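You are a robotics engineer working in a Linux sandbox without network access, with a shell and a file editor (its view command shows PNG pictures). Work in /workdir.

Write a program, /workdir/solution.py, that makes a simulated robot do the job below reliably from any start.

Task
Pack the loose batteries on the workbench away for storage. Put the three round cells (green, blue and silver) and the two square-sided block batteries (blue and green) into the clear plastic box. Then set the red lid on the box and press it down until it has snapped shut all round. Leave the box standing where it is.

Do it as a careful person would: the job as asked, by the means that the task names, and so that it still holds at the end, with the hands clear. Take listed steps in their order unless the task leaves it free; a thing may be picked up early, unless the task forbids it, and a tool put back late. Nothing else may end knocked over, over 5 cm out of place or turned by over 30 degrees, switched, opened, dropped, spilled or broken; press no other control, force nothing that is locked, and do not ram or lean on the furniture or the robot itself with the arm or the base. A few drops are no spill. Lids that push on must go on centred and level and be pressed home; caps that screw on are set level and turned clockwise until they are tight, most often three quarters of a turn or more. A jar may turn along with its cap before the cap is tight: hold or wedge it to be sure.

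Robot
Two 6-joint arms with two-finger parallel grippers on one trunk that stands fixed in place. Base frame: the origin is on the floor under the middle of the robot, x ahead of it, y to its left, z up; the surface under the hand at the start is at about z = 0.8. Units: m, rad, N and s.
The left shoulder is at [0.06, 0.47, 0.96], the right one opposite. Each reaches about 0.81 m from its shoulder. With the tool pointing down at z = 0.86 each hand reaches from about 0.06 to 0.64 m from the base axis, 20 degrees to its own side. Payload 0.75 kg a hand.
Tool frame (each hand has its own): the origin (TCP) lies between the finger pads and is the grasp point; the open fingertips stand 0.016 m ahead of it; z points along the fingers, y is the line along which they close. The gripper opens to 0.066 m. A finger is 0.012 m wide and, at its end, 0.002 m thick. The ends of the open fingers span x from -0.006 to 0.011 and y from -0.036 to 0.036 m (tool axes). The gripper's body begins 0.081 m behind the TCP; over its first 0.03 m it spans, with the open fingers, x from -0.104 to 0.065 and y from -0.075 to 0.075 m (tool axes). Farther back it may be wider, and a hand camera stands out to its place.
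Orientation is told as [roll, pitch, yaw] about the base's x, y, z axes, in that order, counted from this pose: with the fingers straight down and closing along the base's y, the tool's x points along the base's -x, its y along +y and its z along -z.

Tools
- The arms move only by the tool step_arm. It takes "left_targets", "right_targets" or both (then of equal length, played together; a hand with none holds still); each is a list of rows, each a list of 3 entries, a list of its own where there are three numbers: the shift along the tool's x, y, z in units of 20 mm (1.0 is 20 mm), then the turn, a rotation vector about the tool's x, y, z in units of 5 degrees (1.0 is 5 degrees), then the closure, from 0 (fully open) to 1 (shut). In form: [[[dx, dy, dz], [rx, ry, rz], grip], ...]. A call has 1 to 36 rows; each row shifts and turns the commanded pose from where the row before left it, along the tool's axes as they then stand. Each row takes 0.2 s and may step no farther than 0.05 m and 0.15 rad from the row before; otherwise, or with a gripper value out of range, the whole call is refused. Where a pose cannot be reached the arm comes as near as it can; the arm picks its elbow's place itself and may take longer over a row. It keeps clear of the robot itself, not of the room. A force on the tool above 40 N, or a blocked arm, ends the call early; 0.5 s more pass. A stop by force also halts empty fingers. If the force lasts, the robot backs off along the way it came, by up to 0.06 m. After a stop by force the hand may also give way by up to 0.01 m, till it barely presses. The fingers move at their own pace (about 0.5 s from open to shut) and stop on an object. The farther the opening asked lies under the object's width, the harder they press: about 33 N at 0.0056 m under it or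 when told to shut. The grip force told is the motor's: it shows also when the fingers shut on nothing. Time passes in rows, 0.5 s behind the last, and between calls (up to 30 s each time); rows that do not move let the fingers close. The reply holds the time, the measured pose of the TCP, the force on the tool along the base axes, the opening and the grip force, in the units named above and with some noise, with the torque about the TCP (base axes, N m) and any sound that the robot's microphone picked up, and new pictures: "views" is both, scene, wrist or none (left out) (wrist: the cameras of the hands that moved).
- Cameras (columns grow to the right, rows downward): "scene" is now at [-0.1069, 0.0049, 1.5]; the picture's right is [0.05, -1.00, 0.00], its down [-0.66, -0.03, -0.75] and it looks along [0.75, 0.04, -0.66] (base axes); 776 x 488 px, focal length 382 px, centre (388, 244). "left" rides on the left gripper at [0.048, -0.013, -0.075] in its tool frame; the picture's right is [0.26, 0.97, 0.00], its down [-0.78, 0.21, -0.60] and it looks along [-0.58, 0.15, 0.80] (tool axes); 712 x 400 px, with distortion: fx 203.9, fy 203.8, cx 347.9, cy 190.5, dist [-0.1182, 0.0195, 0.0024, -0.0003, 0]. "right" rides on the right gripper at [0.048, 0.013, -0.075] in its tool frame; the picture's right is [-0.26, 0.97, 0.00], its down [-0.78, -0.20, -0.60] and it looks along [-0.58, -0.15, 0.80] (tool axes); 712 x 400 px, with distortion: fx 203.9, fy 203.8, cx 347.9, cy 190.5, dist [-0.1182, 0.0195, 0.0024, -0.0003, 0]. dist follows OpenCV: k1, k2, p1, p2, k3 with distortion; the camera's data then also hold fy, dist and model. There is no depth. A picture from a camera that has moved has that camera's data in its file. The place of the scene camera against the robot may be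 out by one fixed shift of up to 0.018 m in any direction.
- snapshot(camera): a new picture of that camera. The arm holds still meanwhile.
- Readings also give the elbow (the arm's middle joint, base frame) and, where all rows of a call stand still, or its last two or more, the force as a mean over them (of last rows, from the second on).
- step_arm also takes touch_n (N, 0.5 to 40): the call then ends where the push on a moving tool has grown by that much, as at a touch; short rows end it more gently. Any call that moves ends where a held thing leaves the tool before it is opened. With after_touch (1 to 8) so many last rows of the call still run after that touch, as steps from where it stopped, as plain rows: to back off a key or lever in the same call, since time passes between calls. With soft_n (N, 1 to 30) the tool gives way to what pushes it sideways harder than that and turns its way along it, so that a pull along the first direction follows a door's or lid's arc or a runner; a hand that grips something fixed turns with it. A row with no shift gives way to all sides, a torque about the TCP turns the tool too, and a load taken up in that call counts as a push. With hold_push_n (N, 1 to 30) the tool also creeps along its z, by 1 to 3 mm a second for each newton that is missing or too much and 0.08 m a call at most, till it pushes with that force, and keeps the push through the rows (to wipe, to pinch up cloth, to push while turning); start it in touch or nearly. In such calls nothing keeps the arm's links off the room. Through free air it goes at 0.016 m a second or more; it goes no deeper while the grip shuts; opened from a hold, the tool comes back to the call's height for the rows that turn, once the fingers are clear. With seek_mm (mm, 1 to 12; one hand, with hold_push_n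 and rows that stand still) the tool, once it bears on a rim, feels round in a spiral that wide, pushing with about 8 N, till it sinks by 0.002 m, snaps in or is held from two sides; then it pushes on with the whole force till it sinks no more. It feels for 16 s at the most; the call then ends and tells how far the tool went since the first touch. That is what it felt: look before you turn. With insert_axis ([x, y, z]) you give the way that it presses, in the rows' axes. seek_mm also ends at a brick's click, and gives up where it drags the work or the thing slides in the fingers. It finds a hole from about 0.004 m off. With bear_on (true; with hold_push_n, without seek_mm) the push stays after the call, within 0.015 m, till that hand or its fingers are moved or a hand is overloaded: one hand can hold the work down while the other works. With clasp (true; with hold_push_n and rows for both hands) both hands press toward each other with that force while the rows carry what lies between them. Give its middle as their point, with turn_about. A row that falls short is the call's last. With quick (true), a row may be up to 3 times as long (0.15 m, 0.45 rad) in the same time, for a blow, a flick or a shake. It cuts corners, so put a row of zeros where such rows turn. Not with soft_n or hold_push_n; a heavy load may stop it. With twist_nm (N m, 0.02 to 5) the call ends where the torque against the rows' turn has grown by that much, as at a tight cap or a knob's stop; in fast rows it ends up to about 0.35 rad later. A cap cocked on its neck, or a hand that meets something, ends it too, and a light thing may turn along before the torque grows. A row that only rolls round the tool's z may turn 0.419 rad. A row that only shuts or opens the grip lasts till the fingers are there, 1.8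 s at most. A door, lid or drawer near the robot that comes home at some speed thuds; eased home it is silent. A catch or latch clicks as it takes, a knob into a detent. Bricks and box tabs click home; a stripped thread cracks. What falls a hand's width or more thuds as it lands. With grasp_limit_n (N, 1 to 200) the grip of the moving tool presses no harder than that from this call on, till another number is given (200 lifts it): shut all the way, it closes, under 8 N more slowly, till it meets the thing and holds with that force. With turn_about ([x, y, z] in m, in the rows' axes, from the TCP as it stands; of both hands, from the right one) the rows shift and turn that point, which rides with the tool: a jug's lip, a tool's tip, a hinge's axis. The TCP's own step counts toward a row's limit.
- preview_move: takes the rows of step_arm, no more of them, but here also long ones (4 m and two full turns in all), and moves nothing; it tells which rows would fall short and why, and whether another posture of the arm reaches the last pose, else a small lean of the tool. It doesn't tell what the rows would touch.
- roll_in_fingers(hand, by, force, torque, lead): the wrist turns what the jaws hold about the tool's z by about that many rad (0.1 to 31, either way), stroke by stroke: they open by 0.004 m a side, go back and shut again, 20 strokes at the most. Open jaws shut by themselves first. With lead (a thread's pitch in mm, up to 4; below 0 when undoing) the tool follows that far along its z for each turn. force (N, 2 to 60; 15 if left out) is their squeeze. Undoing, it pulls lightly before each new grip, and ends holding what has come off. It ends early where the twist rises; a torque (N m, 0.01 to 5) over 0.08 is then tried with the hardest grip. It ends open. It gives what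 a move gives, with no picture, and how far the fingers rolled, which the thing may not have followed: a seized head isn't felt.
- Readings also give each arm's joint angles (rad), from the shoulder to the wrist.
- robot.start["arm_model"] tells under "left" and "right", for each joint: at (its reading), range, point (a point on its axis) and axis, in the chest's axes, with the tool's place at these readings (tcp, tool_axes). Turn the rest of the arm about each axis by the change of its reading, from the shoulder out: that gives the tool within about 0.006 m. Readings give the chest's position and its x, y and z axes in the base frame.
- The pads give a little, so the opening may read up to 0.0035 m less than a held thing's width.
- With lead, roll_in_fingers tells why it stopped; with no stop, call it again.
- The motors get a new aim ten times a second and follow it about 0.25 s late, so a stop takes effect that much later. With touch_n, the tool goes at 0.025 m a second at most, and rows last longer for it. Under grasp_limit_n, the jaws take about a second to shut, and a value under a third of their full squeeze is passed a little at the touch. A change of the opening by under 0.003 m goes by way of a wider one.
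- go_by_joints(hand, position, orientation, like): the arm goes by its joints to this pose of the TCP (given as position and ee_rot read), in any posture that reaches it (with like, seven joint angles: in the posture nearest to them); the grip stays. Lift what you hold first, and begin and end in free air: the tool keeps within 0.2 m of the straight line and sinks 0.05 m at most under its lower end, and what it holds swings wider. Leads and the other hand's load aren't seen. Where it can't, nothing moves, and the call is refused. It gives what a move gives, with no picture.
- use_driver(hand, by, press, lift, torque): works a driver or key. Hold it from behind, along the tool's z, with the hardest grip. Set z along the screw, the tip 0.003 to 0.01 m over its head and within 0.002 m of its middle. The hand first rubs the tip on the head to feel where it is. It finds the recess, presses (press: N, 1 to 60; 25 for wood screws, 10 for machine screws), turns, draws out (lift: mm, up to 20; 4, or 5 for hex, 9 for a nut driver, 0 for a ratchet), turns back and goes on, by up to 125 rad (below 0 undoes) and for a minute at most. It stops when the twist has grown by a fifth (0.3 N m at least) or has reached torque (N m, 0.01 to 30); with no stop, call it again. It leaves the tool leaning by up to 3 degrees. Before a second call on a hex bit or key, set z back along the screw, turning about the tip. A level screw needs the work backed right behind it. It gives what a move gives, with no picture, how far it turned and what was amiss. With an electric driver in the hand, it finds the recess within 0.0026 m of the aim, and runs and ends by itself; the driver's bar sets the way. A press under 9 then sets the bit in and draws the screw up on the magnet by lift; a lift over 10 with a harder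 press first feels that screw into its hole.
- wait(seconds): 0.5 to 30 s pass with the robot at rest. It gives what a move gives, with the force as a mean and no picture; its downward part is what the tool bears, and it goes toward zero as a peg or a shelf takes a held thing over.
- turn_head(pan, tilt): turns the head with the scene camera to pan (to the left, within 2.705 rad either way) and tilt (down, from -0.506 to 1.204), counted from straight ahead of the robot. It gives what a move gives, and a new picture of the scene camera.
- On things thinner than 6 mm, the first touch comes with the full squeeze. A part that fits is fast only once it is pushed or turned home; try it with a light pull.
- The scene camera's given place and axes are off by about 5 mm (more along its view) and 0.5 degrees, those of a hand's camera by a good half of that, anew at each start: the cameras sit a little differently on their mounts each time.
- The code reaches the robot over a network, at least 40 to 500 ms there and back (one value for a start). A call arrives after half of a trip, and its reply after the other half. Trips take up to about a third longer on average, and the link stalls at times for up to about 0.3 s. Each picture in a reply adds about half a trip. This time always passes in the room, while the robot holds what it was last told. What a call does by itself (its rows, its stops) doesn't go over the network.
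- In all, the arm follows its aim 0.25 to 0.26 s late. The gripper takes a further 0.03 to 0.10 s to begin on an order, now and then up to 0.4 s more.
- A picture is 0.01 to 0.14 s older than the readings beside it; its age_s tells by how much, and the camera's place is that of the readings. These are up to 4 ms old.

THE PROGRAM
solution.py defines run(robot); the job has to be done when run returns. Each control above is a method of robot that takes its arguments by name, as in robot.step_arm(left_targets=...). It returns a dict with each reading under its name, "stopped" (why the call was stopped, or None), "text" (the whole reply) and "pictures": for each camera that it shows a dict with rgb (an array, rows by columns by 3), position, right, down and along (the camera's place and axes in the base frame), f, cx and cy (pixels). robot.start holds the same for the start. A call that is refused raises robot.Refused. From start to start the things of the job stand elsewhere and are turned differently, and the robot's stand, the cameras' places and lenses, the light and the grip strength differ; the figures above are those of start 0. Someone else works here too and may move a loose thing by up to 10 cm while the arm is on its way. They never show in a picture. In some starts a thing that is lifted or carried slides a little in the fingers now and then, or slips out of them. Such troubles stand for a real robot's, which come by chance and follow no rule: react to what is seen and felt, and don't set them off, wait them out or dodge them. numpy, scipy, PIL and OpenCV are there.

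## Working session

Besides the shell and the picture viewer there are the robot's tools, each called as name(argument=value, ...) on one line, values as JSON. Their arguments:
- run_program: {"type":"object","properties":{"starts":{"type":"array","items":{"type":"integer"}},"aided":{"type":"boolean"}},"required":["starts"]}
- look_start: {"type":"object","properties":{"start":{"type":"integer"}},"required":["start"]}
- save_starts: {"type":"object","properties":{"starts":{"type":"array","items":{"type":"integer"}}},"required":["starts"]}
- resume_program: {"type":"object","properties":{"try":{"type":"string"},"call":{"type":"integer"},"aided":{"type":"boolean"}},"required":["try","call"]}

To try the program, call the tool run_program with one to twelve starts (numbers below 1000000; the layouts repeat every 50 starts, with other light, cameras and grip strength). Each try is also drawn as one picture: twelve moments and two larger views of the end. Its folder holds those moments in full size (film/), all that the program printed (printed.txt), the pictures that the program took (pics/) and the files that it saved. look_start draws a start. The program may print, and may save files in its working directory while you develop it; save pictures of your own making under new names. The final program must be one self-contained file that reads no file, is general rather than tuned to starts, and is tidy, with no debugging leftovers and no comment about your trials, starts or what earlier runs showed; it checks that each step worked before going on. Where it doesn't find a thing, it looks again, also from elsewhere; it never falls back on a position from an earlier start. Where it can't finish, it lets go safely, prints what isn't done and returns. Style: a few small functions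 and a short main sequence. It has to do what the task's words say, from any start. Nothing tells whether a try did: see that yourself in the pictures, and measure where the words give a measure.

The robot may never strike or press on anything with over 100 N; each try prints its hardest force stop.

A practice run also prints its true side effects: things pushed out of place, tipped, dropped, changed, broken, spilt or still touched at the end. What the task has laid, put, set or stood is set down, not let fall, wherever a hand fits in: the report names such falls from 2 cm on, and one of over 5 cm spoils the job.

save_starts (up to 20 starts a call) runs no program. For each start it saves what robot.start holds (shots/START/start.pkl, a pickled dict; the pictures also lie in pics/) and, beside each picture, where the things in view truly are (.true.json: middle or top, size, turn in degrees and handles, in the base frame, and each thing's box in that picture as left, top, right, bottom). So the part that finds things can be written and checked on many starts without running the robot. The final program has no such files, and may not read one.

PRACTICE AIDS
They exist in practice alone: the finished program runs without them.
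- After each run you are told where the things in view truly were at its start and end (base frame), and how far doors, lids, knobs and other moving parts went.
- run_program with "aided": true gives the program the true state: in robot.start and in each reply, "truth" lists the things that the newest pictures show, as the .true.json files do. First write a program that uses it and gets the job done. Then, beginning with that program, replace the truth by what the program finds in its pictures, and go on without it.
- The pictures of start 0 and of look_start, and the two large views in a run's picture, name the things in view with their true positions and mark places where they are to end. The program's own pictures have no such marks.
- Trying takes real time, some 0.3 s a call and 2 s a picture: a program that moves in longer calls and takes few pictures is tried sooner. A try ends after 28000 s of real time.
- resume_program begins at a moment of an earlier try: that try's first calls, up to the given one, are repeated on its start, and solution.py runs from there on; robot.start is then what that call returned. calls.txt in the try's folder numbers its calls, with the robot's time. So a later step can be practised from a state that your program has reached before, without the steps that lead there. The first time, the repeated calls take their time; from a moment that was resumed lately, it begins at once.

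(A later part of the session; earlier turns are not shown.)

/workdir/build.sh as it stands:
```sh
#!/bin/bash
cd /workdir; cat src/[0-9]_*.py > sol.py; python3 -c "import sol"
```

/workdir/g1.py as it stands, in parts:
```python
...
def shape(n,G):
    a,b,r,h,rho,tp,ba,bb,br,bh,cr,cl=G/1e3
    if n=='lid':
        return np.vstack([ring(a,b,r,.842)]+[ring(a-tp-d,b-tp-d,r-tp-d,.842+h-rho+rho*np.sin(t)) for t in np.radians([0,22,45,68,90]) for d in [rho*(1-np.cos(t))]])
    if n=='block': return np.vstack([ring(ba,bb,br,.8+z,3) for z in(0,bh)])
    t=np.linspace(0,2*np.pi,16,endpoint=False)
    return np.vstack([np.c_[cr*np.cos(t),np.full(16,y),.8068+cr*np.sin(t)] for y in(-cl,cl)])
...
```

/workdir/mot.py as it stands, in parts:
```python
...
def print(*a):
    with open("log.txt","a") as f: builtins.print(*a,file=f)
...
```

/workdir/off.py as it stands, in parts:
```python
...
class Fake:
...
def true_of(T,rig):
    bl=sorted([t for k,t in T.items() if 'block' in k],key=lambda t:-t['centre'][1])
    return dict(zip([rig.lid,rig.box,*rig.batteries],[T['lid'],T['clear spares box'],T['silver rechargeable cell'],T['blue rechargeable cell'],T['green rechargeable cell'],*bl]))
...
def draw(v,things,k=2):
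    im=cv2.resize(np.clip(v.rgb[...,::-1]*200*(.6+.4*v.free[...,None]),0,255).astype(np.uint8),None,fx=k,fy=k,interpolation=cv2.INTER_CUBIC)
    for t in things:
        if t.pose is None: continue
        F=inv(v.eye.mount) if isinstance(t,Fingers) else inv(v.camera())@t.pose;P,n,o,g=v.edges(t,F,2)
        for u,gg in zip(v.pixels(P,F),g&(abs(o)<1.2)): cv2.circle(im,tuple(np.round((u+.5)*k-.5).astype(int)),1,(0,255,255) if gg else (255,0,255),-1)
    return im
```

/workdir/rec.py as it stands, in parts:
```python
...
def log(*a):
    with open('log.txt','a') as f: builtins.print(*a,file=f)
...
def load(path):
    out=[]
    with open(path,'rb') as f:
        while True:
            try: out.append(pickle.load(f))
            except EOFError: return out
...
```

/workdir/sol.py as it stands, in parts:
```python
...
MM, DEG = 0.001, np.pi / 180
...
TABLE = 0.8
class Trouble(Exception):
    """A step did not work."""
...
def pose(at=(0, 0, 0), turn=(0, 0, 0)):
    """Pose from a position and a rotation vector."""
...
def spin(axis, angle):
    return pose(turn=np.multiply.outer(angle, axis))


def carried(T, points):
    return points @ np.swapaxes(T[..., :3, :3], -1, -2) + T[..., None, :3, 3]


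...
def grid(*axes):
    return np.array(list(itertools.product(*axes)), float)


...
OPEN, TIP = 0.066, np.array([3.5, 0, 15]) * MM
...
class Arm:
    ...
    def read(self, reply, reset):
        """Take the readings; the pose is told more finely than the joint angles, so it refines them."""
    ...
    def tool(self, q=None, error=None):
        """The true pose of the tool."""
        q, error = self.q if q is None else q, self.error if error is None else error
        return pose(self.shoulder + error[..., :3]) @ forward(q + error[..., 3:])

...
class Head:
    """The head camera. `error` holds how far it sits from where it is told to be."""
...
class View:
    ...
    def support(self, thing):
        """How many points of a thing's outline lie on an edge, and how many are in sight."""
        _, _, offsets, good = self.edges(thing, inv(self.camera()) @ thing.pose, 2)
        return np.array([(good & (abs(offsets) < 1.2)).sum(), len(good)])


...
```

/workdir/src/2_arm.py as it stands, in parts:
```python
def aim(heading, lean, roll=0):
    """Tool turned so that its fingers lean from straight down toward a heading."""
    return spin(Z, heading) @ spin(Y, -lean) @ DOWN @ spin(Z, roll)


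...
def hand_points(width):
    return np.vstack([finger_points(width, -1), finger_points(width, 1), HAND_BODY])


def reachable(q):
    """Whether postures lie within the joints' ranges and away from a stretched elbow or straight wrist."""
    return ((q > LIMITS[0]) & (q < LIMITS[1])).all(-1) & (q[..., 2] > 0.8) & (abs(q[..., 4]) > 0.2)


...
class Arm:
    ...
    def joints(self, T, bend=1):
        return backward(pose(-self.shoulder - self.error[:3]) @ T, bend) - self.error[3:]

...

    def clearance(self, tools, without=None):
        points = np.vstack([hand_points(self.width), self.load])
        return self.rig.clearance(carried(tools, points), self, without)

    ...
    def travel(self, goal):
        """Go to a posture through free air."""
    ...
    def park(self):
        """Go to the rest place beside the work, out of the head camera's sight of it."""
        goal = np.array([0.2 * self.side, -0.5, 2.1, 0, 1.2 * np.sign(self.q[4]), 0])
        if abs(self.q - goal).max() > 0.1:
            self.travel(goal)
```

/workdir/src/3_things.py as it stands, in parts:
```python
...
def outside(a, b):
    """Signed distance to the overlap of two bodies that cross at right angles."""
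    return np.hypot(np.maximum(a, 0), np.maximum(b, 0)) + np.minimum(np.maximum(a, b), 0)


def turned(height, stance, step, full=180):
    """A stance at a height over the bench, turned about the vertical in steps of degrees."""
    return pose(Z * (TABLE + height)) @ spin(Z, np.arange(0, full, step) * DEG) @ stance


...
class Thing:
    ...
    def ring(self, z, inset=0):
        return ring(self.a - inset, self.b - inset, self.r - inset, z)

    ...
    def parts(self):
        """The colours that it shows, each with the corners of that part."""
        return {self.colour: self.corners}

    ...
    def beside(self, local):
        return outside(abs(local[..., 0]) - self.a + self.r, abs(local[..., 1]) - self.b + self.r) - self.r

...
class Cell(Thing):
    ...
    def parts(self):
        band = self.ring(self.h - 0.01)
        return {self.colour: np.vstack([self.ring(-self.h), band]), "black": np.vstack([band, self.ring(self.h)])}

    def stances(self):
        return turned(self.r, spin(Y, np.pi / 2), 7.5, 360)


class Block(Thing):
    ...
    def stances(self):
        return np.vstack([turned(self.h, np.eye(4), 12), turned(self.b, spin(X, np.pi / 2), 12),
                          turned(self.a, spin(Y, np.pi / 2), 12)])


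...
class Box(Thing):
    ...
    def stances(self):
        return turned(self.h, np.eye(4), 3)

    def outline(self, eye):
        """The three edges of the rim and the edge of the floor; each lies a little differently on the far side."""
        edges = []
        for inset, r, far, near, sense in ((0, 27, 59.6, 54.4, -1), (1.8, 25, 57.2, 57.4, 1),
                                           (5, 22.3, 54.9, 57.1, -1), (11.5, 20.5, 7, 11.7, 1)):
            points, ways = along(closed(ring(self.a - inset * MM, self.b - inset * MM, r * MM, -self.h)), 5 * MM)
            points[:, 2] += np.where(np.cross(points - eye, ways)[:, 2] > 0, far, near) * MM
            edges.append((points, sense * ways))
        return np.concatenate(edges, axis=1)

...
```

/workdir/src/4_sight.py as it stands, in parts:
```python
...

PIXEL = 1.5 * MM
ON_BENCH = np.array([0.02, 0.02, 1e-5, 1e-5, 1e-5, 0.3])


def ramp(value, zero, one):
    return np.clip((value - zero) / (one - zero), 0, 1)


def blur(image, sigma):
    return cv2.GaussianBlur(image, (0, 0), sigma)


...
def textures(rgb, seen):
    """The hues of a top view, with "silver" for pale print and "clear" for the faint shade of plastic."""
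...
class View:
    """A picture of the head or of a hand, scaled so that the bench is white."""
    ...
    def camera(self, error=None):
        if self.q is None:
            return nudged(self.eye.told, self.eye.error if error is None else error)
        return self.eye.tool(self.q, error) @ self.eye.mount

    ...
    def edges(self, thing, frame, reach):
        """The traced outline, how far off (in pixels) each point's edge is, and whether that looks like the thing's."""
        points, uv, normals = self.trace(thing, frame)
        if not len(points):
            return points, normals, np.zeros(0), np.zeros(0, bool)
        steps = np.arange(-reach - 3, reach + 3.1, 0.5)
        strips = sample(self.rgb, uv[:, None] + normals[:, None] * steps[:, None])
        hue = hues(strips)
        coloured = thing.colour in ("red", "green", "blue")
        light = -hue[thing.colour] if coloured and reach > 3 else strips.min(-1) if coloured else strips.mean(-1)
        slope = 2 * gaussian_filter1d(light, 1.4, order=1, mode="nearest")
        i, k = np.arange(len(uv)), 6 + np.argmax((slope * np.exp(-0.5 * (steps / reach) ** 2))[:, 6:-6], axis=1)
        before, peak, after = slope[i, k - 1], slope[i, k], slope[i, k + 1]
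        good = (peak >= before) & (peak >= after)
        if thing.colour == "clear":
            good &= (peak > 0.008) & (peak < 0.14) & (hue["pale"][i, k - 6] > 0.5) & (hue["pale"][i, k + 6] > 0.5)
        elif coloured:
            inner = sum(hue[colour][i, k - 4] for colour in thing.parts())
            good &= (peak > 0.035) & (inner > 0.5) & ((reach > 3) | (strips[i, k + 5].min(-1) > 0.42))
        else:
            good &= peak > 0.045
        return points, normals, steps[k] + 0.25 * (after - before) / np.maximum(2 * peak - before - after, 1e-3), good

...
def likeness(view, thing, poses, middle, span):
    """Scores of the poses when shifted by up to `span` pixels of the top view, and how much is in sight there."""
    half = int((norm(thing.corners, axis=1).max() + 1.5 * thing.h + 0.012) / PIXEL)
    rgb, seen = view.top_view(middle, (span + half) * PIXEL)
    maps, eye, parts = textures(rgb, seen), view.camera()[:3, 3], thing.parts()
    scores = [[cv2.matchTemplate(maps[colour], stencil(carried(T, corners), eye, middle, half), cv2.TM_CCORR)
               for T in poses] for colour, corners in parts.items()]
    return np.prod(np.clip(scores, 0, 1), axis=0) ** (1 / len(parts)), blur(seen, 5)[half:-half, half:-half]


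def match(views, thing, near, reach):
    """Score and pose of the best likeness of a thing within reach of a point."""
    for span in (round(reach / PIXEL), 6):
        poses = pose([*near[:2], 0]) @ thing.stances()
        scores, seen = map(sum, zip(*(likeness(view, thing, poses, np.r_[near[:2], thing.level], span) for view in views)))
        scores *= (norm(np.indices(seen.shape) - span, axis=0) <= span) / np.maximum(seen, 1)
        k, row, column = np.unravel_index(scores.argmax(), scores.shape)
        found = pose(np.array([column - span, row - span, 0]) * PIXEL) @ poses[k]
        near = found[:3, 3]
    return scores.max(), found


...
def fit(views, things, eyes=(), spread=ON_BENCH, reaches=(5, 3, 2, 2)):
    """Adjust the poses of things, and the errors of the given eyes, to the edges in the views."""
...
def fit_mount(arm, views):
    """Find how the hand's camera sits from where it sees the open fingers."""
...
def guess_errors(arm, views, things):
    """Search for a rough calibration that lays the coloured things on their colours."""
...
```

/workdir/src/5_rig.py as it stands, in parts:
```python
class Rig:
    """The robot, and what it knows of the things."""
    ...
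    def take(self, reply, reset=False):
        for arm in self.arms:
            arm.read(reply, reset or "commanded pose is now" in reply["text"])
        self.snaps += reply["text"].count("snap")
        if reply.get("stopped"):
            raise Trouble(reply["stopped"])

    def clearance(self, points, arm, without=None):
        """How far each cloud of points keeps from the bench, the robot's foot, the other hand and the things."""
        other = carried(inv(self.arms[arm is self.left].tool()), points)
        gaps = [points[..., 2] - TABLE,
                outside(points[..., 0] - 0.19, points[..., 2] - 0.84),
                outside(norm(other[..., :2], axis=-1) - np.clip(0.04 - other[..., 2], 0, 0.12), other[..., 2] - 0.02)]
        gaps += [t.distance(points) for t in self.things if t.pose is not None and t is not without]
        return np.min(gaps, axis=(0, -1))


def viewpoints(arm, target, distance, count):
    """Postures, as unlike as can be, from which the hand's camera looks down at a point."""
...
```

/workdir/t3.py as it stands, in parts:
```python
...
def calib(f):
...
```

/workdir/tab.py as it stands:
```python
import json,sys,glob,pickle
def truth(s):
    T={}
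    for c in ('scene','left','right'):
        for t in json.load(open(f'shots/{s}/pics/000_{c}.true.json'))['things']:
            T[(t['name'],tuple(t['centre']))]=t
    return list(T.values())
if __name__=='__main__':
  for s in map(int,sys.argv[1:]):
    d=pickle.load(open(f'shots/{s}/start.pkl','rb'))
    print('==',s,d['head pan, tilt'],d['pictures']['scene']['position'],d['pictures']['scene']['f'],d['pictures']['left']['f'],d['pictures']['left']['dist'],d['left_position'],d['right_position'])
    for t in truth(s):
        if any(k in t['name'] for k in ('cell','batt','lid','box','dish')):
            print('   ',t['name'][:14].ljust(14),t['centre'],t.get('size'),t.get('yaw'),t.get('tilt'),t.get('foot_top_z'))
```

```bash
cd /workdir && cat > t4.py <<'E'
from t3 import *
for s in(11,5,1):
    f=glob.glob(f'runs/017_start{s}/log.pkl')[0]
    rig,V,L,TR=calib(f)
    for a in rig.arms:
        print(a.name,a.error[:3]*1e3,np.degrees(a.error[3:]),'guess',a.e0[:3]*1e3,np.degrees(a.e0[3:]))
        M=[]
        for l in L:
            if l['cam']==a.name:
                a.read(l['r'],True);M.append(inv(a.tool(error=np.zeros(9)))@Head(l['pic']).told)
        print('  mount scatter',gap(M[0],np.array(M)).std(0)*1e3)
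        print('  ',[[ '%d/%d'%tuple(w.support(t)) for t in(rig.lid,rig.box)] for w in V if w.eye is a])
    if s==11: cv2.imwrite('v/a.png',np.vstack([np.hstack([draw(V[i],[*TR])[:520,250:1150] for i in j]) for j in((3,9),(11,13))]))
E
python3 t4.py| sed 's/mount \[.*lid/lid/'
```

```text
11 lid [ 3.  -2.1 -0.1 -0.4] box [ 4.  -2.1 -0.2  0.1] sup [[0.32, 0.46], [0.43, 0.12]] 6s
left [-0.5327 -1.3834 -2.4298] [ 0.0361 -0.5488  0.1408 -0.4418 -1.3555 -0.9523] guess [ 0.4005 -2.3254  0.678 ] [ 0.539  -0.0665  0.0906 -0.5973 -1.4596 -1.0555]
  mount scatter [0.3366 0.4804 0.2082 0.7229 0.5865 0.757 ]
   [['0/0', '200/344'], ['15/46', '108/344'], ['10/52', '123/344'], ['0/0', '175/297'], ['16/41', '166/344'], ['50/141', '175/344'], ['20/65', '115/288']]
right [ 2.2913  2.3073 -1.1285] [-0.0533 -0.1159 -0.0101 -1.7985  1.2391  2.9792] guess [8.9589 5.9796 0.5639] [ 0.2792  0.2824 -0.0776 -1.867   1.2126  2.8898]
  mount scatter [0.333  0.2949 0.1877 0.6188 0.4753 0.4834]
   [['53/166', '69/341'], ['40/130', '67/306'], ['86/121', '23/278'], ['99/140', '15/340'], ['54/134', '13/207'], ['49/178', '43/288'], ['53/137', '10/230']]
5 lid [10.6  5.1 -0.1  1.4] box [ 7.8  4.7 -0.2  0.6] sup [[0.38, 0.38], [0.4, 0.36]] 5s
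left [ 1.0306 -0.7069 -3.8364] [-0.5981 -0.1825 -0.3657  3.676   0.0044  0.2642] guess [ 8.208  -1.8985 -0.1147] [-0.8457  0.0491 -0.3326  3.5942 -0.3166  0.311 ]
  mount scatter [0.3213 0.3185 0.2387 1.6035 1.0189 0.4755]
   [['41/129', '112/344'], ['29/88', '98/344'], ['59/92', '139/303'], ['19/52', '160/293'], ['53/108', '142/326'], ['31/110', '106/294'], ['30/102', '107/344']]
right [-2.9819  1.3652 -2.2908] [-0.9227 -0.4155 -0.21    3.347  -2.9225 -1.615 ] guess [ 1.1492 -2.6547 -0.6803] [-1.1085 -0.1775 -0.3173  3.3753 -2.9839 -1.4443]
  mount scatter [0.2359 0.2752 0.23   1.0349 1.1623 0.6765]
   [['41/113', '110/344'], ['30/80', '118/313'], ['21/108', '159/312'], ['65/170', '102/258'], ['100/204', '94/344'], ['90/208', '82/344'], ['59/139', '122/263']]
1 lid [ 1.1 -1.2 -0.1  0.3] box [ 0.5 -1.7 -0.2  0. ] sup [[0.27, 0.5], [0.47, 0.49]] 5s
     left [ 0.3 -0.3 -0.3] [ 0.8 -1.5 -0.4] guess [ 0.  -0.2 -0.   0.   0.1  0.2]
     right [ 0.1  0.1 -0.4] [-1.2 -0.4 -0.1] [-1.5 -0.1  0. ] [-1.5 -0.7 -0.2] [-0.1  0.5 -0.2] [-0.3  0.  -0.3] guess [-0.2  0.3 -0.1  0.   0.1  0.2]
left [ 5.6554 -0.7213  1.1211] [ 0.3712  0.1202  0.0063 -1.1673  1.4886  1.9242] guess [ 7.232   7.0316 -0.3059] [ 0.3726 -0.0749 -0.0024 -1.1669  1.5727  2.1133]
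  mount scatter [0.3911 0.4788 0.1348 1.5505 0.9346 0.8373]
   [['0/0', '218/328'], ['5/28', '120/344'], ['16/55', '163/344'], ['8/44', '156/284'], ['1/1', '217/344'], ['24/98', '179/340'], ['31/92', '92/316']]
right [-3.5908  2.3189 -1.3557] [ 1.4374  0.1766 -0.1517 -4.8085 -0.834   1.9495] guess [-3.0371 13.5545 -0.3725] [ 1.2374  0.4512 -0.2048 -4.759  -0.7502  2.1011]
  mount scatter [0.2656 0.2147 0.1889 1.2983 0.9405 0.6881]
   [['68/204', '135/344'], ['62/142', '140/302'], ['68/106', '177/334'], ['78/148', '112/250'], ['32/93', '157/274'], ['121/246', '165/298'], ['112/203', '144/284']]
```

View /workdir/v/a.png

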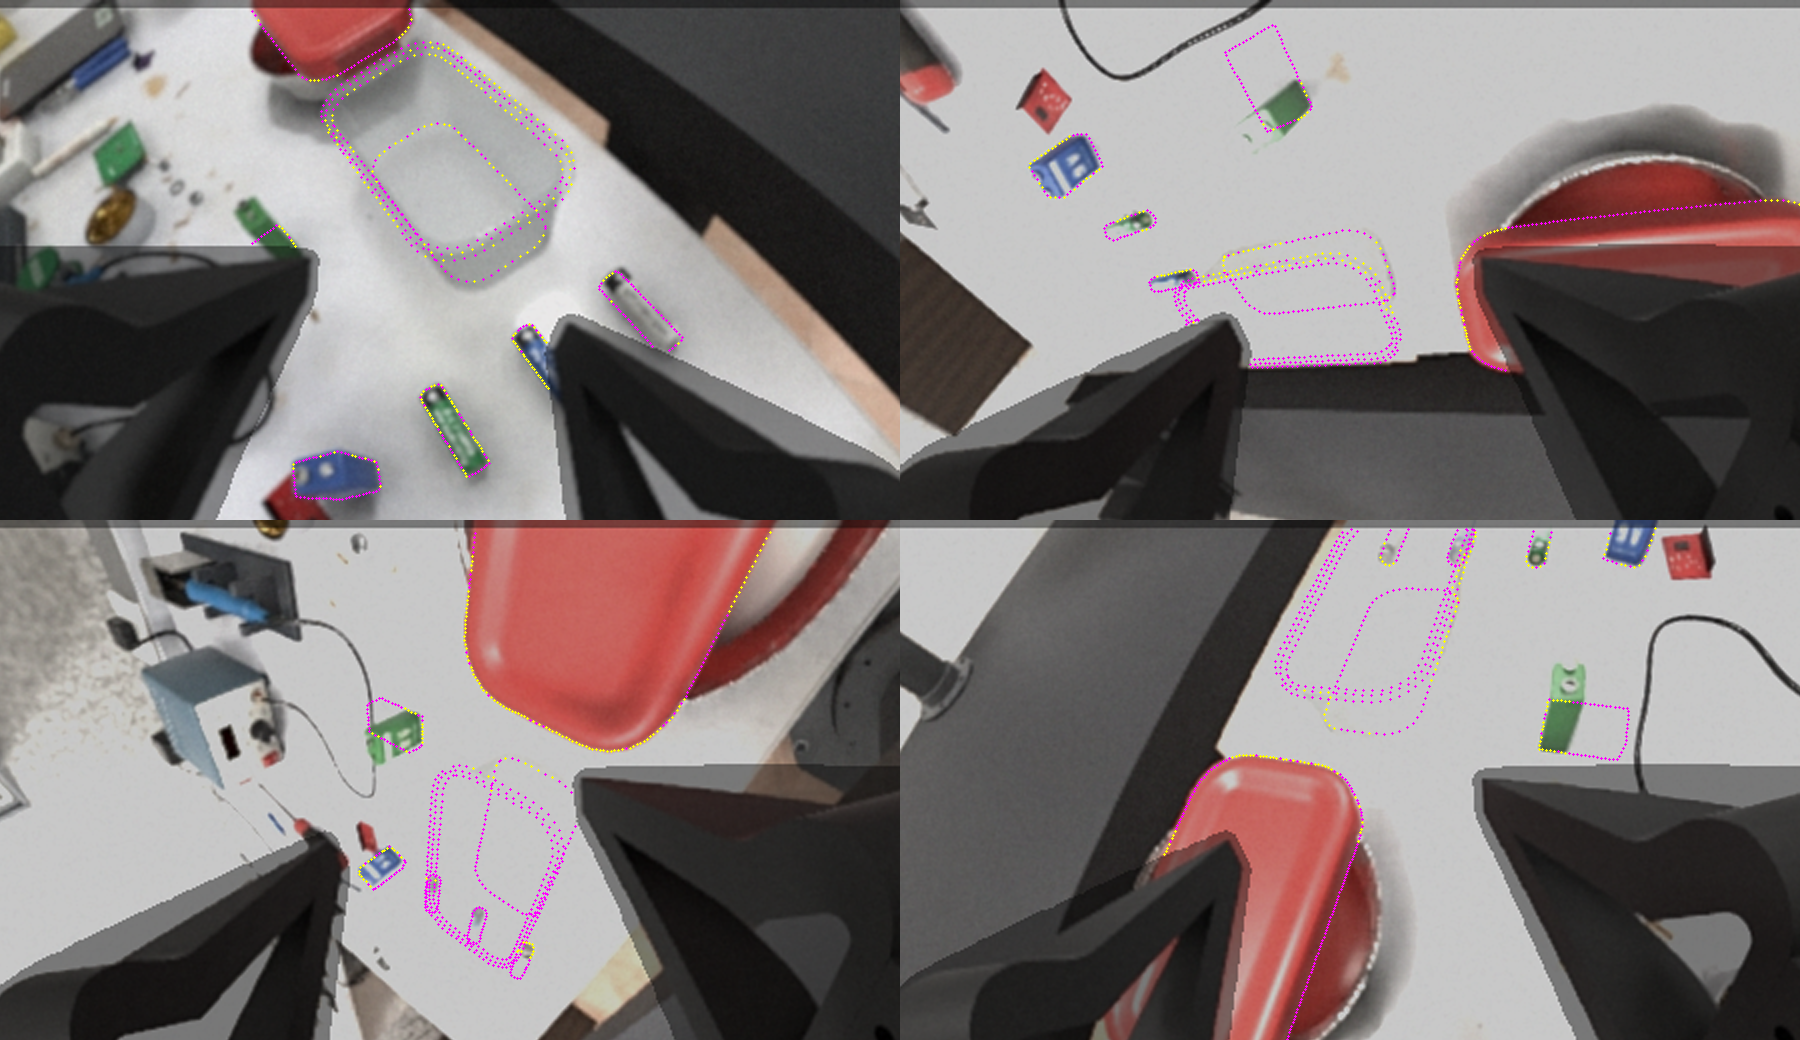

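```bash
cd /workdir && cat > t5.py <<'E'
from off import *
import pickle
def lvl(pic):
    v=pic['rgb'].min(2);return int(np.percentile(v[:200] if v.shape[0]==400 else v[150:350,250:550],75))
for f in sorted(glob.glob('runs/01[67]*/log.pkl')):
    L=load(f);print(f[14:16],[lvl(l['pic']) for l in L[1:-1]])
print([[lvl(p) for c in('scene','left','right') for p in [d['pictures'][c]]] for s in range(20) for d in [pickle.load(open(f'shots/{s}/start.pkl','rb'))]])
E
python3 t5.py
```

```text
0/ [167, 118, 155, 155, 204, 162, 191, 208, 192, 162, 163, 174, 162, 151, 165, 181, 159, 155, 162]
1/ [169, 141, 156, 128, 166, 152, 126, 171, 160, 120, 139, 155, 141, 149, 133, 166, 155, 139, 145]
11 [213, 202, 191, 193, 232, 198, 188, 239, 216, 241, 255, 254, 255, 252, 254, 254, 253, 254, 254]
12 [212, 128, 168, 178, 211, 158, 199, 192, 193, 146, 177, 186, 107, 172, 148, 143, 172, 148, 149]
13 [189, 147, 182, 169, 226, 177, 231, 197, 213, 176, 199, 185, 175, 172, 184, 206, 152, 172, 196]
14 [181, 177, 171, 163, 204, 166, 174, 203, 189, 166, 158, 194, 170, 179, 178, 144, 157, 173, 181]
18 [177, 138, 145, 128, 177, 146, 149, 190, 165, 171, 187, 147, 161, 164, 170, 172, 131, 158, 165]
2/ [188, 166, 182, 195, 186, 188, 209, 195, 181, 183, 159, 194, 143, 184, 178, 160, 140, 161, 154]
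3/ [210, 163, 184, 160, 203, 179, 203, 217, 202, 224, 204, 199, 220, 210, 190, 200, 165, 198, 212]
4/ [173, 155, 152, 162, 164, 184, 189, 176, 177, 154, 192, 191, 156, 194, 183, 161, 153, 165, 210]
5/ [212, 214, 190, 202, 217, 184, 232, 223, 216, 185, 176, 224, 225, 204, 178, 188, 192, 187, 183]
6/ [160, 119, 149, 194, 152, 193, 204, 211, 194, 131, 169, 182, 128, 167, 141, 131, 153, 146, 140]
8/ [167, 117, 143, 159, 198, 204, 205, 191, 186, 153, 213, 198, 122, 204, 160, 155, 151, 150, 200]
[[157, 109, 173], [161, 168, 160], [143, 158, 158], [208, 197, 205], [167, 156, 221], [182, 205, 220], [102, 162, 175], [181, 145, 152], [162, 130, 137], [149, 168, 223], [139, 172, 191], [209, 214, 254], [202, 123, 152], [189, 179, 229], [185, 154, 194], [162, 181, 182], [205, 188, 188], [144, 120, 177], [175, 171, 193], [181, 167, 150]]
```

save_starts(starts=[50,51,52,53,54,55,56,57,58,59,60,61,62,63,64,65,66,67,68,69])

```text
shots/50: start.pkl, pics/000_scene.true.json, pics/000_right.true.json, pics/000_left.true.json
shots/51: start.pkl, pics/000_scene.true.json, pics/000_right.true.json, pics/000_left.true.json
shots/52: start.pkl, pics/000_scene.true.json, pics/000_right.true.json, pics/000_left.true.json
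shots/53: start.pkl, pics/000_scene.true.json, pics/000_right.true.json, pics/000_left.true.json
shots/54: start.pkl, pics/000_scene.true.json, pics/000_right.true.json, pics/000_left.true.json
shots/55: start.pkl, pics/000_scene.true.json, pics/000_right.true.json, pics/000_left.true.json
shots/56: start.pkl, pics/000_scene.true.json, pics/000_right.true.json, pics/000_left.true.json
shots/57: start.pkl, pics/000_scene.true.json, pics/000_right.true.json, pics/000_left.true.json
shots/58: start.pkl, pics/000_scene.true.json, pics/000_right.true.json, pics/000_left.true.json
shots/59: start.pkl, pics/000_scene.true.json, pics/000_right.true.json, pics/000_left.true.json
shots/60: start.pkl, pics/000_scene.true.json, pics/000_right.true.json, pics/000_left.true.json
shots/61: start.pkl, pics/000_scene.true.json, pics/000_right.true.json, pics/000_left.true.json
shots/62: start.pkl, pics/000_scene.true.json, pics/000_right.true.json, pics/000_left.true.json
shots/63: start.pkl, pics/000_scene.true.json, pics/000_right.true.json, pics/000_left.true.json
shots/64: start.pkl, pics/000_scene.true.json, pics/000_right.true.json, pics/000_left.true.json
shots/65: start.pkl, pics/000_scene.true.json, pics/000_right.true.json, pics/000_left.true.json
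shots/66: start.pkl, pics/000_scene.true.json, pics/000_right.true.json, pics/000_left.true.json
shots/67: start.pkl, pics/000_scene.true.json, pics/000_right.true.json, pics/000_left.true.json
shots/68: start.pkl, pics/000_scene.true.json, pics/000_right.true.json, pics/000_left.true.json
shots/69: start.pkl, pics/000_scene.true.json, pics/000_right.true.json, pics/000_left.true.json
```

save_starts(starts=[100,101,102,103,104,105,106,107,108,109,110,111,112,113,114,115,116,117,118,119])

```text
shots/100: start.pkl, pics/000_scene.true.json, pics/000_right.true.json, pics/000_left.true.json
shots/101: start.pkl, pics/000_scene.true.json, pics/000_right.true.json, pics/000_left.true.json
shots/102: start.pkl, pics/000_scene.true.json, pics/000_right.true.json, pics/000_left.true.json
shots/103: start.pkl, pics/000_scene.true.json, pics/000_right.true.json, pics/000_left.true.json
shots/104: start.pkl, pics/000_scene.true.json, pics/000_right.true.json, pics/000_left.true.json
shots/105: start.pkl, pics/000_scene.true.json, pics/000_right.true.json, pics/000_left.true.json
shots/106: start.pkl, pics/000_scene.true.json, pics/000_right.true.json, pics/000_left.true.json
shots/107: start.pkl, pics/000_scene.true.json, pics/000_right.true.json, pics/000_left.true.json
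shots/108: start.pkl, pics/000_scene.true.json, pics/000_right.true.json, pics/000_left.true.json
shots/109: start.pkl, pics/000_scene.true.json, pics/000_right.true.json, pics/000_left.true.json
shots/110: start.pkl, pics/000_scene.true.json, pics/000_right.true.json, pics/000_left.true.json
shots/111: start.pkl, pics/000_scene.true.json, pics/000_right.true.json, pics/000_left.true.json
shots/112: start.pkl, pics/000_scene.true.json, pics/000_right.true.json, pics/000_left.true.json
shots/113: start.pkl, pics/000_scene.true.json, pics/000_right.true.json, pics/000_left.true.json
shots/114: start.pkl, pics/000_scene.true.json, pics/000_right.true.json, pics/000_left.true.json
shots/115: start.pkl, pics/000_scene.true.json, pics/000_right.true.json, pics/000_left.true.json
shots/116: start.pkl, pics/000_scene.true.json, pics/000_right.true.json, pics/000_left.true.json
shots/117: start.pkl, pics/000_scene.true.json, pics/000_right.true.json, pics/000_left.true.json
shots/118: start.pkl, pics/000_scene.true.json, pics/000_right.true.json, pics/000_left.true.json
shots/119: start.pkl, pics/000_scene.true.json, pics/000_right.true.json, pics/000_left.true.json
```

```bash
cd /workdir && cat > t5.py <<'E'
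from off import *
import pickle
def lvl(pic):
    v=pic['rgb'].max(2);return int(np.percentile(v[:200] if v.shape[0]==400 else v[250:400,250:550],80))
A=np.array([[s]+[lvl(d['pictures'][c]) for c in('scene','left','right')] for s in [*range(20),*range(50,70),*range(100,120)] for d in [pickle.load(open(f'shots/{s}/start.pkl','rb'))]])
print(np.percentile(A[:,1:],[0,10,50,90,100],axis=0).T);print(A[A[:,1:].max(1)>232].tolist())
ims=[]
for s in A[np.argsort(-A[:,1])[:4],0]:
    ims.append(cv2.resize(pickle.load(open(f'shots/{s}/start.pkl','rb'))['pictures']['scene']['rgb'][220:440,260:540,::-1],None,fx=1.5,fy=1.5))
cv2.imwrite('v/a.png',np.hstack(ims))
E
python3 t5.py; for s in 3 53 103; do python3 tab.py $s | grep -e box -e block | cut -c1-70; done
```

```text
[[ 71.   78.5 101.  188.3 227. ]
 [134.  158.  188.  219.3 239. ]
 [164.  175.8 197.  236.4 255. ]]
[[4, 79, 168, 242], [5, 95, 226, 236], [9, 71, 209, 240], [11, 163, 223, 255], [13, 94, 200, 243], [54, 100, 222, 255], [107, 153, 197, 244], [118, 161, 239, 220]]
    block battery  [0.37, 0.131, 0.824] [0.026, 0.018, 0.048] -96.0 0 
    block battery  [0.419, 0.018, 0.824] [0.026, 0.018, 0.048] -156.0 
    block battery  [0.37, 0.131, 0.824] [0.026, 0.018, 0.048] -96.0 0 
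    block battery  [0.419, 0.018, 0.824] [0.026, 0.018, 0.048] -156.0 
    block battery  [0.37, 0.131, 0.824] [0.026, 0.018, 0.048] -96.0 0 
    block battery  [0.419, 0.018, 0.824] [0.026, 0.018, 0.048] -156.0 
```

View /workdir/v/a.png

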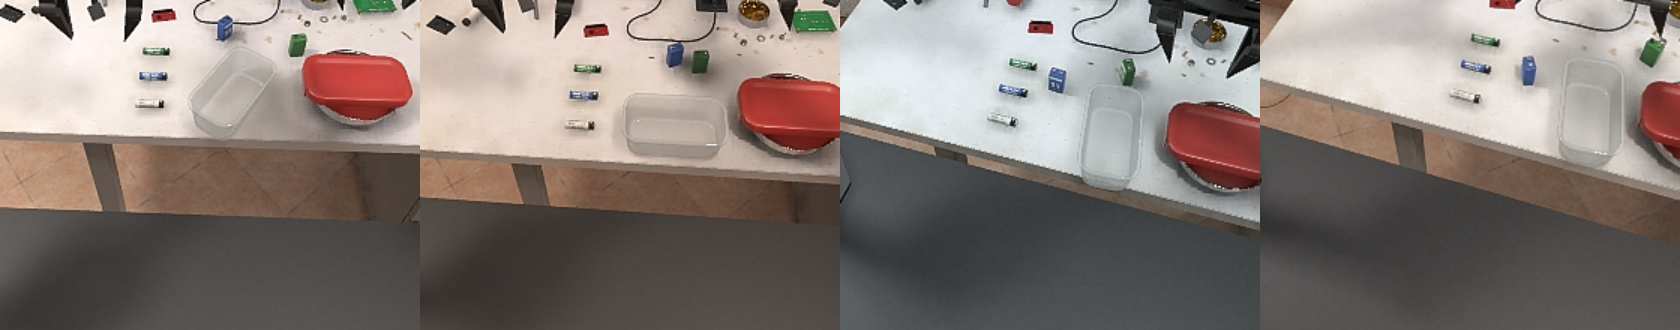

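```bash
cd /workdir && python3 - <<'E'
def sub(f,a,b):
    s=open(f).read();assert s.count(a)==1,(f,a,s.count(a));open(f,'w').write(s.replace(a,b))
f='src/4_sight.py'
sub(f,"    return np.prod(np.clip(scores, 0, 1), axis=0) ** (1 / len(parts)), blur(seen, 5)[half:-half, half:-half]","    return np.array(scores), blur(seen, 5)[half:-half, half:-half]")
sub(f,"    maps, eye, parts = textures(rgb, seen), view.camera()[:3, 3], thing.parts()","    maps, eye = textures(rgb, seen), view.camera()[:3, 3]")
sub(f,"for colour, corners in parts.items()]","for colour, corners in thing.parts().items()]")
sub(f,"        scores *= (norm(","        scores = scores.clip(0).prod(0) ** (1 / len(scores))\n        scores *= (norm(")
sub(f,"""        light = -hue[thing.colour] if coloured and reach > 3 else strips.min(-1) if coloured else strips.mean(-1)
""","""        light = strips.mean(-1)
        if coloured:
            on_pale = hue["pale"][:, -4:].min(1, keepdims=True) > 0.5
            light = np.where(on_pale & (reach <= 3), strips.min(-1), 1.5 * (light - strips[..., CHANNELS[thing.colour]]))
""")
sub(f,'thing.colour in ("red", "green", "blue")','thing.colour in CHANNELS')
sub(f,'PIXEL = 1.5 * MM\n','PIXEL = 1.5 * MM\nCHANNELS = {"red": 0, "green": 1, "blue": 2}\n')
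sub(f,"((reach > 3) | (strips[i, k + 5].min(-1) > 0.42))","(hue[thing.colour][i, k + 5] < 0.5)")
sub('src/3_things.py','''        return turned(self.h, np.eye(4), 3)
''','''        return turned(self.h, np.eye(4), 3)

    def distance(self, points):
        """Distance from its wall, which tapers and rounds off into the floor."""
        local = carried(inv(self.pose), points)
        inset = np.interp(local[..., 2] + self.h, (0.003, 0.01, 0.055), (0.018, 0.012, 0.005))
        return outside(abs(self.beside(local) + inset / 2) - inset / 2, local[..., 2] - self.h)

    def holds(self, thing):
        return self.beside((inv(self.pose) @ thing.pose)[:3, 3]) < -0.01
''')
sub('src/5_rig.py','''    def clearance(''','''    def look(self, eye):
        self.take(self.robot.wait(seconds=0.5))
        return View(eye, self.robot.snapshot(camera=eye.name)["pictures"][eye.name])

    def clearance(''')
sub('src/5_rig.py',"gaps = [points[..., 2] - TABLE,","gaps = [points[..., 2] - TABLE + 0.006,")
sub('src/2_arm.py','''    def clearance(self, tools, without=None):
        points = np.vstack([hand_points(self.width), self.load])''','''    def clearance(self, tools, width=None, without=None):
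        points = np.vstack([hand_points(width or self.width), self.load])''')
E
cat > ed.py <<'E'
def sub(f,a,b):
    import glob
    f=glob.glob(f'/workdir/src/{f}_*.py')[0] if isinstance(f,int) else f
    s=open(f).read();assert s.count(a)==1,(f,a,s.count(a));open(f,'w').write(s.replace(a,b))
E
cat > src/6_find.py <<'E'
# ---------------------------------------------------------------- finding things

WORK_AREA = np.array([0.38, 0, TABLE])
SURE = 0.25


def locate(views, thing, near=None, reach=0.02):
    """Update a thing's pose if it shows near a point, or else near where it was."""
    score, found = match(views, thing, thing.pose[:3, 3] if near is None else near, reach)
    if score > SURE:
        thing.pose = found
        fit(views, [thing], reaches=(3, 2, 2))
    return score > SURE


def calibrate(rig):
    """Look at the things from many sides, and fit their poses together with the errors of the arms and the head."""
    overview = rig.look(rig.head)
    views, eyes = [overview], [rig.head, *rig.arms]
    marks = [thing for thing in rig.things if thing.colour in CHANNELS and thing.pose is not None]
    for arm in rig.arms[::-1]:
        own = []
        for q in sorted(viewpoints(arm, rig.box.pose[:3, 3] + [0.04, 0.04 * arm.side - 0.03, -0.02], 0.27, 7), key=lambda q: q[5]):
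            arm.travel(q)
            own.append(rig.look(arm))
        arm.park()
        fit_mount(arm, own)
        guess_errors(arm, own, marks)
        views += own
    fit(views, marks, eyes, reaches=(10, 8, 6, 4, 3, 2))
    for thing in [rig.box, *rig.batteries]:
        locate(views[::4], thing, reach=0.03)
    fit(views, [rig.box, *marks], eyes, reaches=(3, 2, 2, 2, 2))


def survey(rig):
    for arm in rig.arms:
        arm.park()
    rig.robot.turn_head(pan=0, tilt=0.7)
    rig.robot.wait(seconds=1)
    rig.head = Head(rig.robot.snapshot(camera="scene")["pictures"]["scene"])
    view = rig.look(rig.head)
    for thing in (rig.lid, rig.box):
        locate([view], thing, WORK_AREA, 0.35)
    for battery in rig.batteries:
        locate([view], battery, rig.box.pose[:3, 3], 0.29)
    calibrate(rig)
    rig.dish.pose = pose([*rig.lid.pose[:2, 3], TABLE + rig.dish.h])


E
cat > src/7_pack.py <<'E'
# ---------------------------------------------------------------- the batteries

def raised(T, height):
    return pose(Z * height) @ T


def strain(q):
    """Cost of postures: infinite out of reach, and growing as the arm stretches or its wrist straightens."""
    cost = 2 * ramp(q[..., 2], 1.2, 0.8) ** 2 + ramp(abs(q[..., 4]), 0.6, 0.2) + ramp(abs(q[..., 5]), 2.6, 3)
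    return np.where(reachable(q), cost, np.inf)


def squeeze(clearance, wanted):
    """Cost of having less room than wanted."""
    return (np.maximum(wanted - clearance, 0) / (2.5 * MM)) ** 2


def grasps(battery):
    """Tool poses that hold a battery across a level axis, its width in each, and their costs."""
    middle, axes = battery.pose[:3, 3], battery.pose[:3, :3].T
    tilts = (-12, 0, 12) if isinstance(battery, Cell) else (0,)
    level = [k for k in (0, 1) if abs(axes[k, 2]) < 0.5]
    k, sense, lean, tilt = grid(level, (1, -1), range(-56, 57, 8), tilts).T
    across, lean, tilt = axes[k.astype(int)] * sense[:, None], lean * DEG, tilt * DEG
    height = np.maximum(middle[2] - 4.5 * MM + (middle[2] > TABLE + 0.015) * 8 * MM, TABLE + 1.5 * MM + 5 * MM * abs(np.sin(lean)))
    tools = (pose(middle * [1, 1, 0] + np.outer(height, Z)) @ spin(Z, np.arctan2(-across[:, 0], across[:, 1]))
             @ spin(X, tilt) @ aim(0, lean) @ pose(-TIP))
    return tools, 2 * np.where(k, battery.b, battery.a), (lean / 0.6) ** 2 + (tilt / 0.15) ** 2


def berths(rig, battery):
    """Poses for a battery just over the floor of the box, and their costs: cells go to one end, blocks to the other."""
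    box, cell = rig.box, isinstance(battery, Cell)
    x, y, yaw, roll = (grid(range(-52, 53, 2), (0,), (80, 90, 100, 260, 270, 280), (-24, -12, 0, 12, 24)) if cell else
                       grid(range(-56, 57, 4), range(-18, 19, 6), range(0, 360, 30), (0,))).T
    lengthwise = battery.pose[:3, 2 if abs(battery.pose[2, 2]) < 0.5 else 0]
    stance = spin(Z, -np.arctan2(lengthwise[1], lengthwise[0])) @ pose(-battery.pose[:3, 3]) @ battery.pose
    height = battery.pose[2, 3] - box.pose[2, 3] + 5 * MM
    poses = box.pose @ pose(np.c_[x, y, 0 * x] * MM + Z * height) @ spin(Z, yaw * DEG) @ stance @ spin(Z, roll * DEG)
    body = np.vstack([battery.ring(z)[::3] for z in np.linspace(-battery.h, battery.h, 7)])
    room = np.min([t.distance(carried(poses, body)) for t in (box, *rig.batteries) if t is not battery], axis=(0, 2))
    far_end = np.sign(box.pose[:3, 0] @ (box.pose[:3, 3] - rig.left.shoulder))
    costs = squeeze(room, 5 * MM) + (roll / 30) ** 2 + (-0.12 if cell else 0.05) * far_end * x - 0.03 * abs(y)
    keep = room > min(MM, room.max() - 2 * MM)
    return poses[keep], costs[keep] - costs[keep].min()


def plan_packing(rig, battery):
    """The best arm, grasp and width for a battery, and the tool's pose for setting it down in the box."""
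    tools, widths, grasp_costs = grasps(battery)
    places, place_costs = berths(rig, battery)
    options = []
    for arm in rig.arms:
        q = arm.joints(tools)
        costs = grasp_costs + strain(q) + 0.1 * strain(arm.joints(raised(tools, 0.08))) + 0.1 * norm(q - arm.q, axis=1)
        options += [(cost + squeeze(arm.clearance(tool, width + 0.018, battery), 6 * MM), arm, tool, width)
                    for cost, tool, width in zip(costs, tools, widths) if cost < np.inf]
    best, plan = 60, None
    for cost, arm, tool, width in sorted(options, key=lambda option: option[0]):
        ends = places @ inv(battery.pose) @ tool
        costs = cost + place_costs + strain(arm.joints(ends)) + 0.1 * strain(arm.joints(raised(ends, 0.075)))
        for batch in np.array_split(np.argsort(costs), 1 + len(costs) // 60):
            if costs[batch[0]] >= best:
                break
            totals = costs[batch] + squeeze(arm.clearance(ends[batch], width + 0.005, battery), 5 * MM)
            if totals.min() < best:
                best, plan = totals.min(), (arm, tool, width, ends[batch[totals.argmin()]])
    if plan is None:
        raise Trouble(f"no way to take the {battery.name} to the box")
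    return plan


E
cat > t6.py <<'E'
from off import *
from tab import truth
R0=load('runs/017_start1/log.pkl')[0]['r']
def world(s):
    rig=Rig(Fake(R0));T={}
    for t in truth(s): T[t['name']+(str(t['centre']) if 'block' in t['name'] else '')]=t
    for t,tr in true_of(T,rig).items():
        t.pose=pose([*tr['centre'][:2],0])@spin(Z,(tr['yaw']-90*isinstance(t,Cell))*DEG)@t.stances()[0]
    rig.dish.pose=pose([*rig.lid.pose[:2,3],.821]);return rig
if __name__=='__main__':
  for s in range(20):
    rig=world(s);out=[];t0=time.time()
    for b in rig.batteries:
        try: a,g,w,e=plan_packing(rig,b)
        except Trouble: out.append('FAIL');continue
        c=[a.clearance(g,w+.018,b),a.clearance(e,w+.005,b)];b.pose=raised(e@inv(g)@b.pose,-.003);p=(inv(rig.box.pose)@b.pose)[:2,3]*1e3
        out.append('%s L%d (%d,%d) c%d,%d q%.1f,%.1f'%(a.name[0],np.degrees(np.arccos(-g[2,2])),*p.round(),c[0]*1e3,c[1]*1e3,a.joints(g)[2],a.joints(e)[2]))
    print(s,'|'.join(out),'%.0fs'%(time.time()-t0))
E
./build.sh; python3 t6.py
```

```text
0 l L8 (-52,0) c7,5 q1.5,1.1|l L8 (-28,0) c7,5 q1.3,1.0|l L14 (-6,0) c4,4 q1.2,1.1|l L23 (44,12) c29,7 q1.2,1.2|r L0 (44,-12) c7,3 q1.5,1.1 1s
1 l L0 (-50,0) c8,5 q2.1,1.5|l L0 (-26,0) c8,4 q1.9,1.5|l L0 (-2,0) c8,4 q1.7,1.5|l L0 (52,-6) c31,4 q1.4,1.6|l L15 (36,6) c29,4 q1.1,1.6 1s
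2 l L0 (52,0) c8,6 q1.6,1.2|l L8 (28,0) c7,5 q1.3,1.1|l L8 (4,0) c7,5 q1.2,1.3|l L15 (-44,12) c29,6 q1.2,1.3|r L32 (-20,0) c23,5 q1.0,1.1 1s
3 l L0 (50,0) c8,5 q2.1,1.4|l L0 (26,0) c8,4 q1.9,1.3|l L0 (2,0) c8,4 q1.7,1.4|l L0 (-52,-6) c22,4 q1.6,1.4|l L15 (-36,6) c9,4 q1.2,1.4 1s
4 l L0 (-52,0) c8,6 q1.8,1.3|l L0 (-28,0) c8,5 q1.6,1.2|l L0 (-4,0) c8,5 q1.3,1.3|l L23 (44,12) c22,7 q1.0,1.2|r L32 (16,-12) c19,3 q1.2,1.2 1s
5 l L0 (50,0) c8,5 q1.8,1.2|l L0 (26,0) c8,5 q1.6,1.3|l L0 (2,0) c8,4 q1.3,1.2|r L23 (-52,0) c16,7 q1.2,1.2|r L15 (-24,12) c14,4 q1.3,1.2 1s
6 l L0 (52,0) c8,6 q1.6,1.3|l L0 (28,0) c8,5 q1.4,1.1|l L8 (4,0) c7,5 q1.2,1.2|l L32 (-40,12) c6,4 q1.0,1.5|r L23 (-20,0) c29,7 q1.2,1.2 1s
7 l L0 (-52,0) c8,6 q1.6,1.1|l L8 (-28,0) c7,5 q1.2,1.0|l L8 (-4,0) c7,5 q1.3,1.2|r L32 (44,12) c9,6 q1.1,1.2|r L7 (20,-12) c11,4 q1.1,1.1 1s
8 l L15 (52,0) c7,3 q1.7,1.0|l L8 (30,0) c7,2 q1.3,1.0|l L15 (6,0) c7,3 q1.1,1.2|r L23 (-48,6) c5,6 q1.2,1.4|r L8 (-24,-6) c24,4 q1.4,1.2 1s
9 l L8 (52,0) c7,5 q1.7,1.1|l L8 (28,0) c7,5 q1.2,1.0|l L8 (4,0) c7,5 q1.3,1.2|r L15 (-52,-6) c5,4 q1.1,1.4|r L7 (-36,6) c30,4 q1.2,1.1 1s
10 l L8 (52,0) c7,5 q1.9,1.2|l L8 (28,0) c7,5 q1.7,1.1|l L8 (4,0) c7,5 q1.4,1.2|l L15 (-48,-6) c29,4 q1.3,1.2|r L0 (-44,12) c31,3 q1.1,1.3 1s
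11 l L0 (-50,0) c8,5 q2.1,1.5|l L0 (-26,0) c8,4 q1.9,1.4|l L0 (-2,0) c8,4 q1.7,1.5|l L0 (52,-6) c31,4 q1.4,1.7|l L15 (32,12) c28,4 q1.1,1.7 1s
12 l L8 (52,0) c7,5 q1.7,1.2|l L8 (28,0) c7,5 q1.3,1.1|l L8 (4,0) c7,5 q1.2,1.2|l L23 (-44,12) c5,7 q1.0,1.1|l L23 (-20,-6) c28,6 q1.0,1.3 1s
13 l L0 (-52,0) c8,6 q1.6,1.1|l L8 (-28,0) c7,5 q1.2,1.1|l L8 (-4,0) c7,5 q1.3,1.2|l L23 (44,-12) c29,4 q1.2,1.2|r L0 (44,12) c31,3 q1.4,1.1 1s
14 l L0 (-50,0) c8,5 q1.9,1.5|l L0 (-26,0) c8,4 q1.7,1.4|l L0 (-2,0) c8,4 q1.5,1.5|l L8 (48,-6) c7,8 q1.1,1.6|l L23 (20,-6) c22,6 q1.1,1.3 1s
15 l L0 (50,0) c8,5 q1.9,1.6|l L0 (26,0) c8,4 q1.7,1.5|l L0 (2,0) c8,4 q1.5,1.6|r L32 (-36,12) c23,4 q1.0,1.2|l L32 (-36,-12) c10,3 q1.2,2.0 1s
16 l L8 (-52,0) c7,5 q1.9,1.1|l L8 (-28,0) c7,5 q1.7,1.1|l L8 (-4,0) c7,5 q1.4,1.1|l L7 (44,-12) c12,4 q1.2,1.2|r L8 (36,12) c30,4 q1.0,1.4 1s
17 l L15 (-52,0) c7,3 q1.7,1.0|l L0 (-30,0) c8,3 q1.2,1.0|l L15 (-6,0) c7,3 q1.1,1.3|r L32 (44,-12) c12,4 q1.0,1.6|r L15 (32,12) c23,4 q1.4,1.5 1s
18 l L0 (50,0) c8,5 q2.1,1.4|l L0 (26,0) c8,4 q1.9,1.4|l L0 (2,0) c8,4 q1.7,1.4|l L23 (-48,-6) c22,6 q1.2,1.8|r L15 (-28,6) c29,5 q1.2,1.3 1s
19 l L8 (-50,0) c7,4 q1.7,1.1|l L8 (-26,0) c7,4 q1.5,1.1|l L15 (-4,0) c2,2 q1.3,1.2|l L15 (48,-6) c29,6 q1.1,1.2|r L40 (28,0) c28,2 q1.0,1.6 1s
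```

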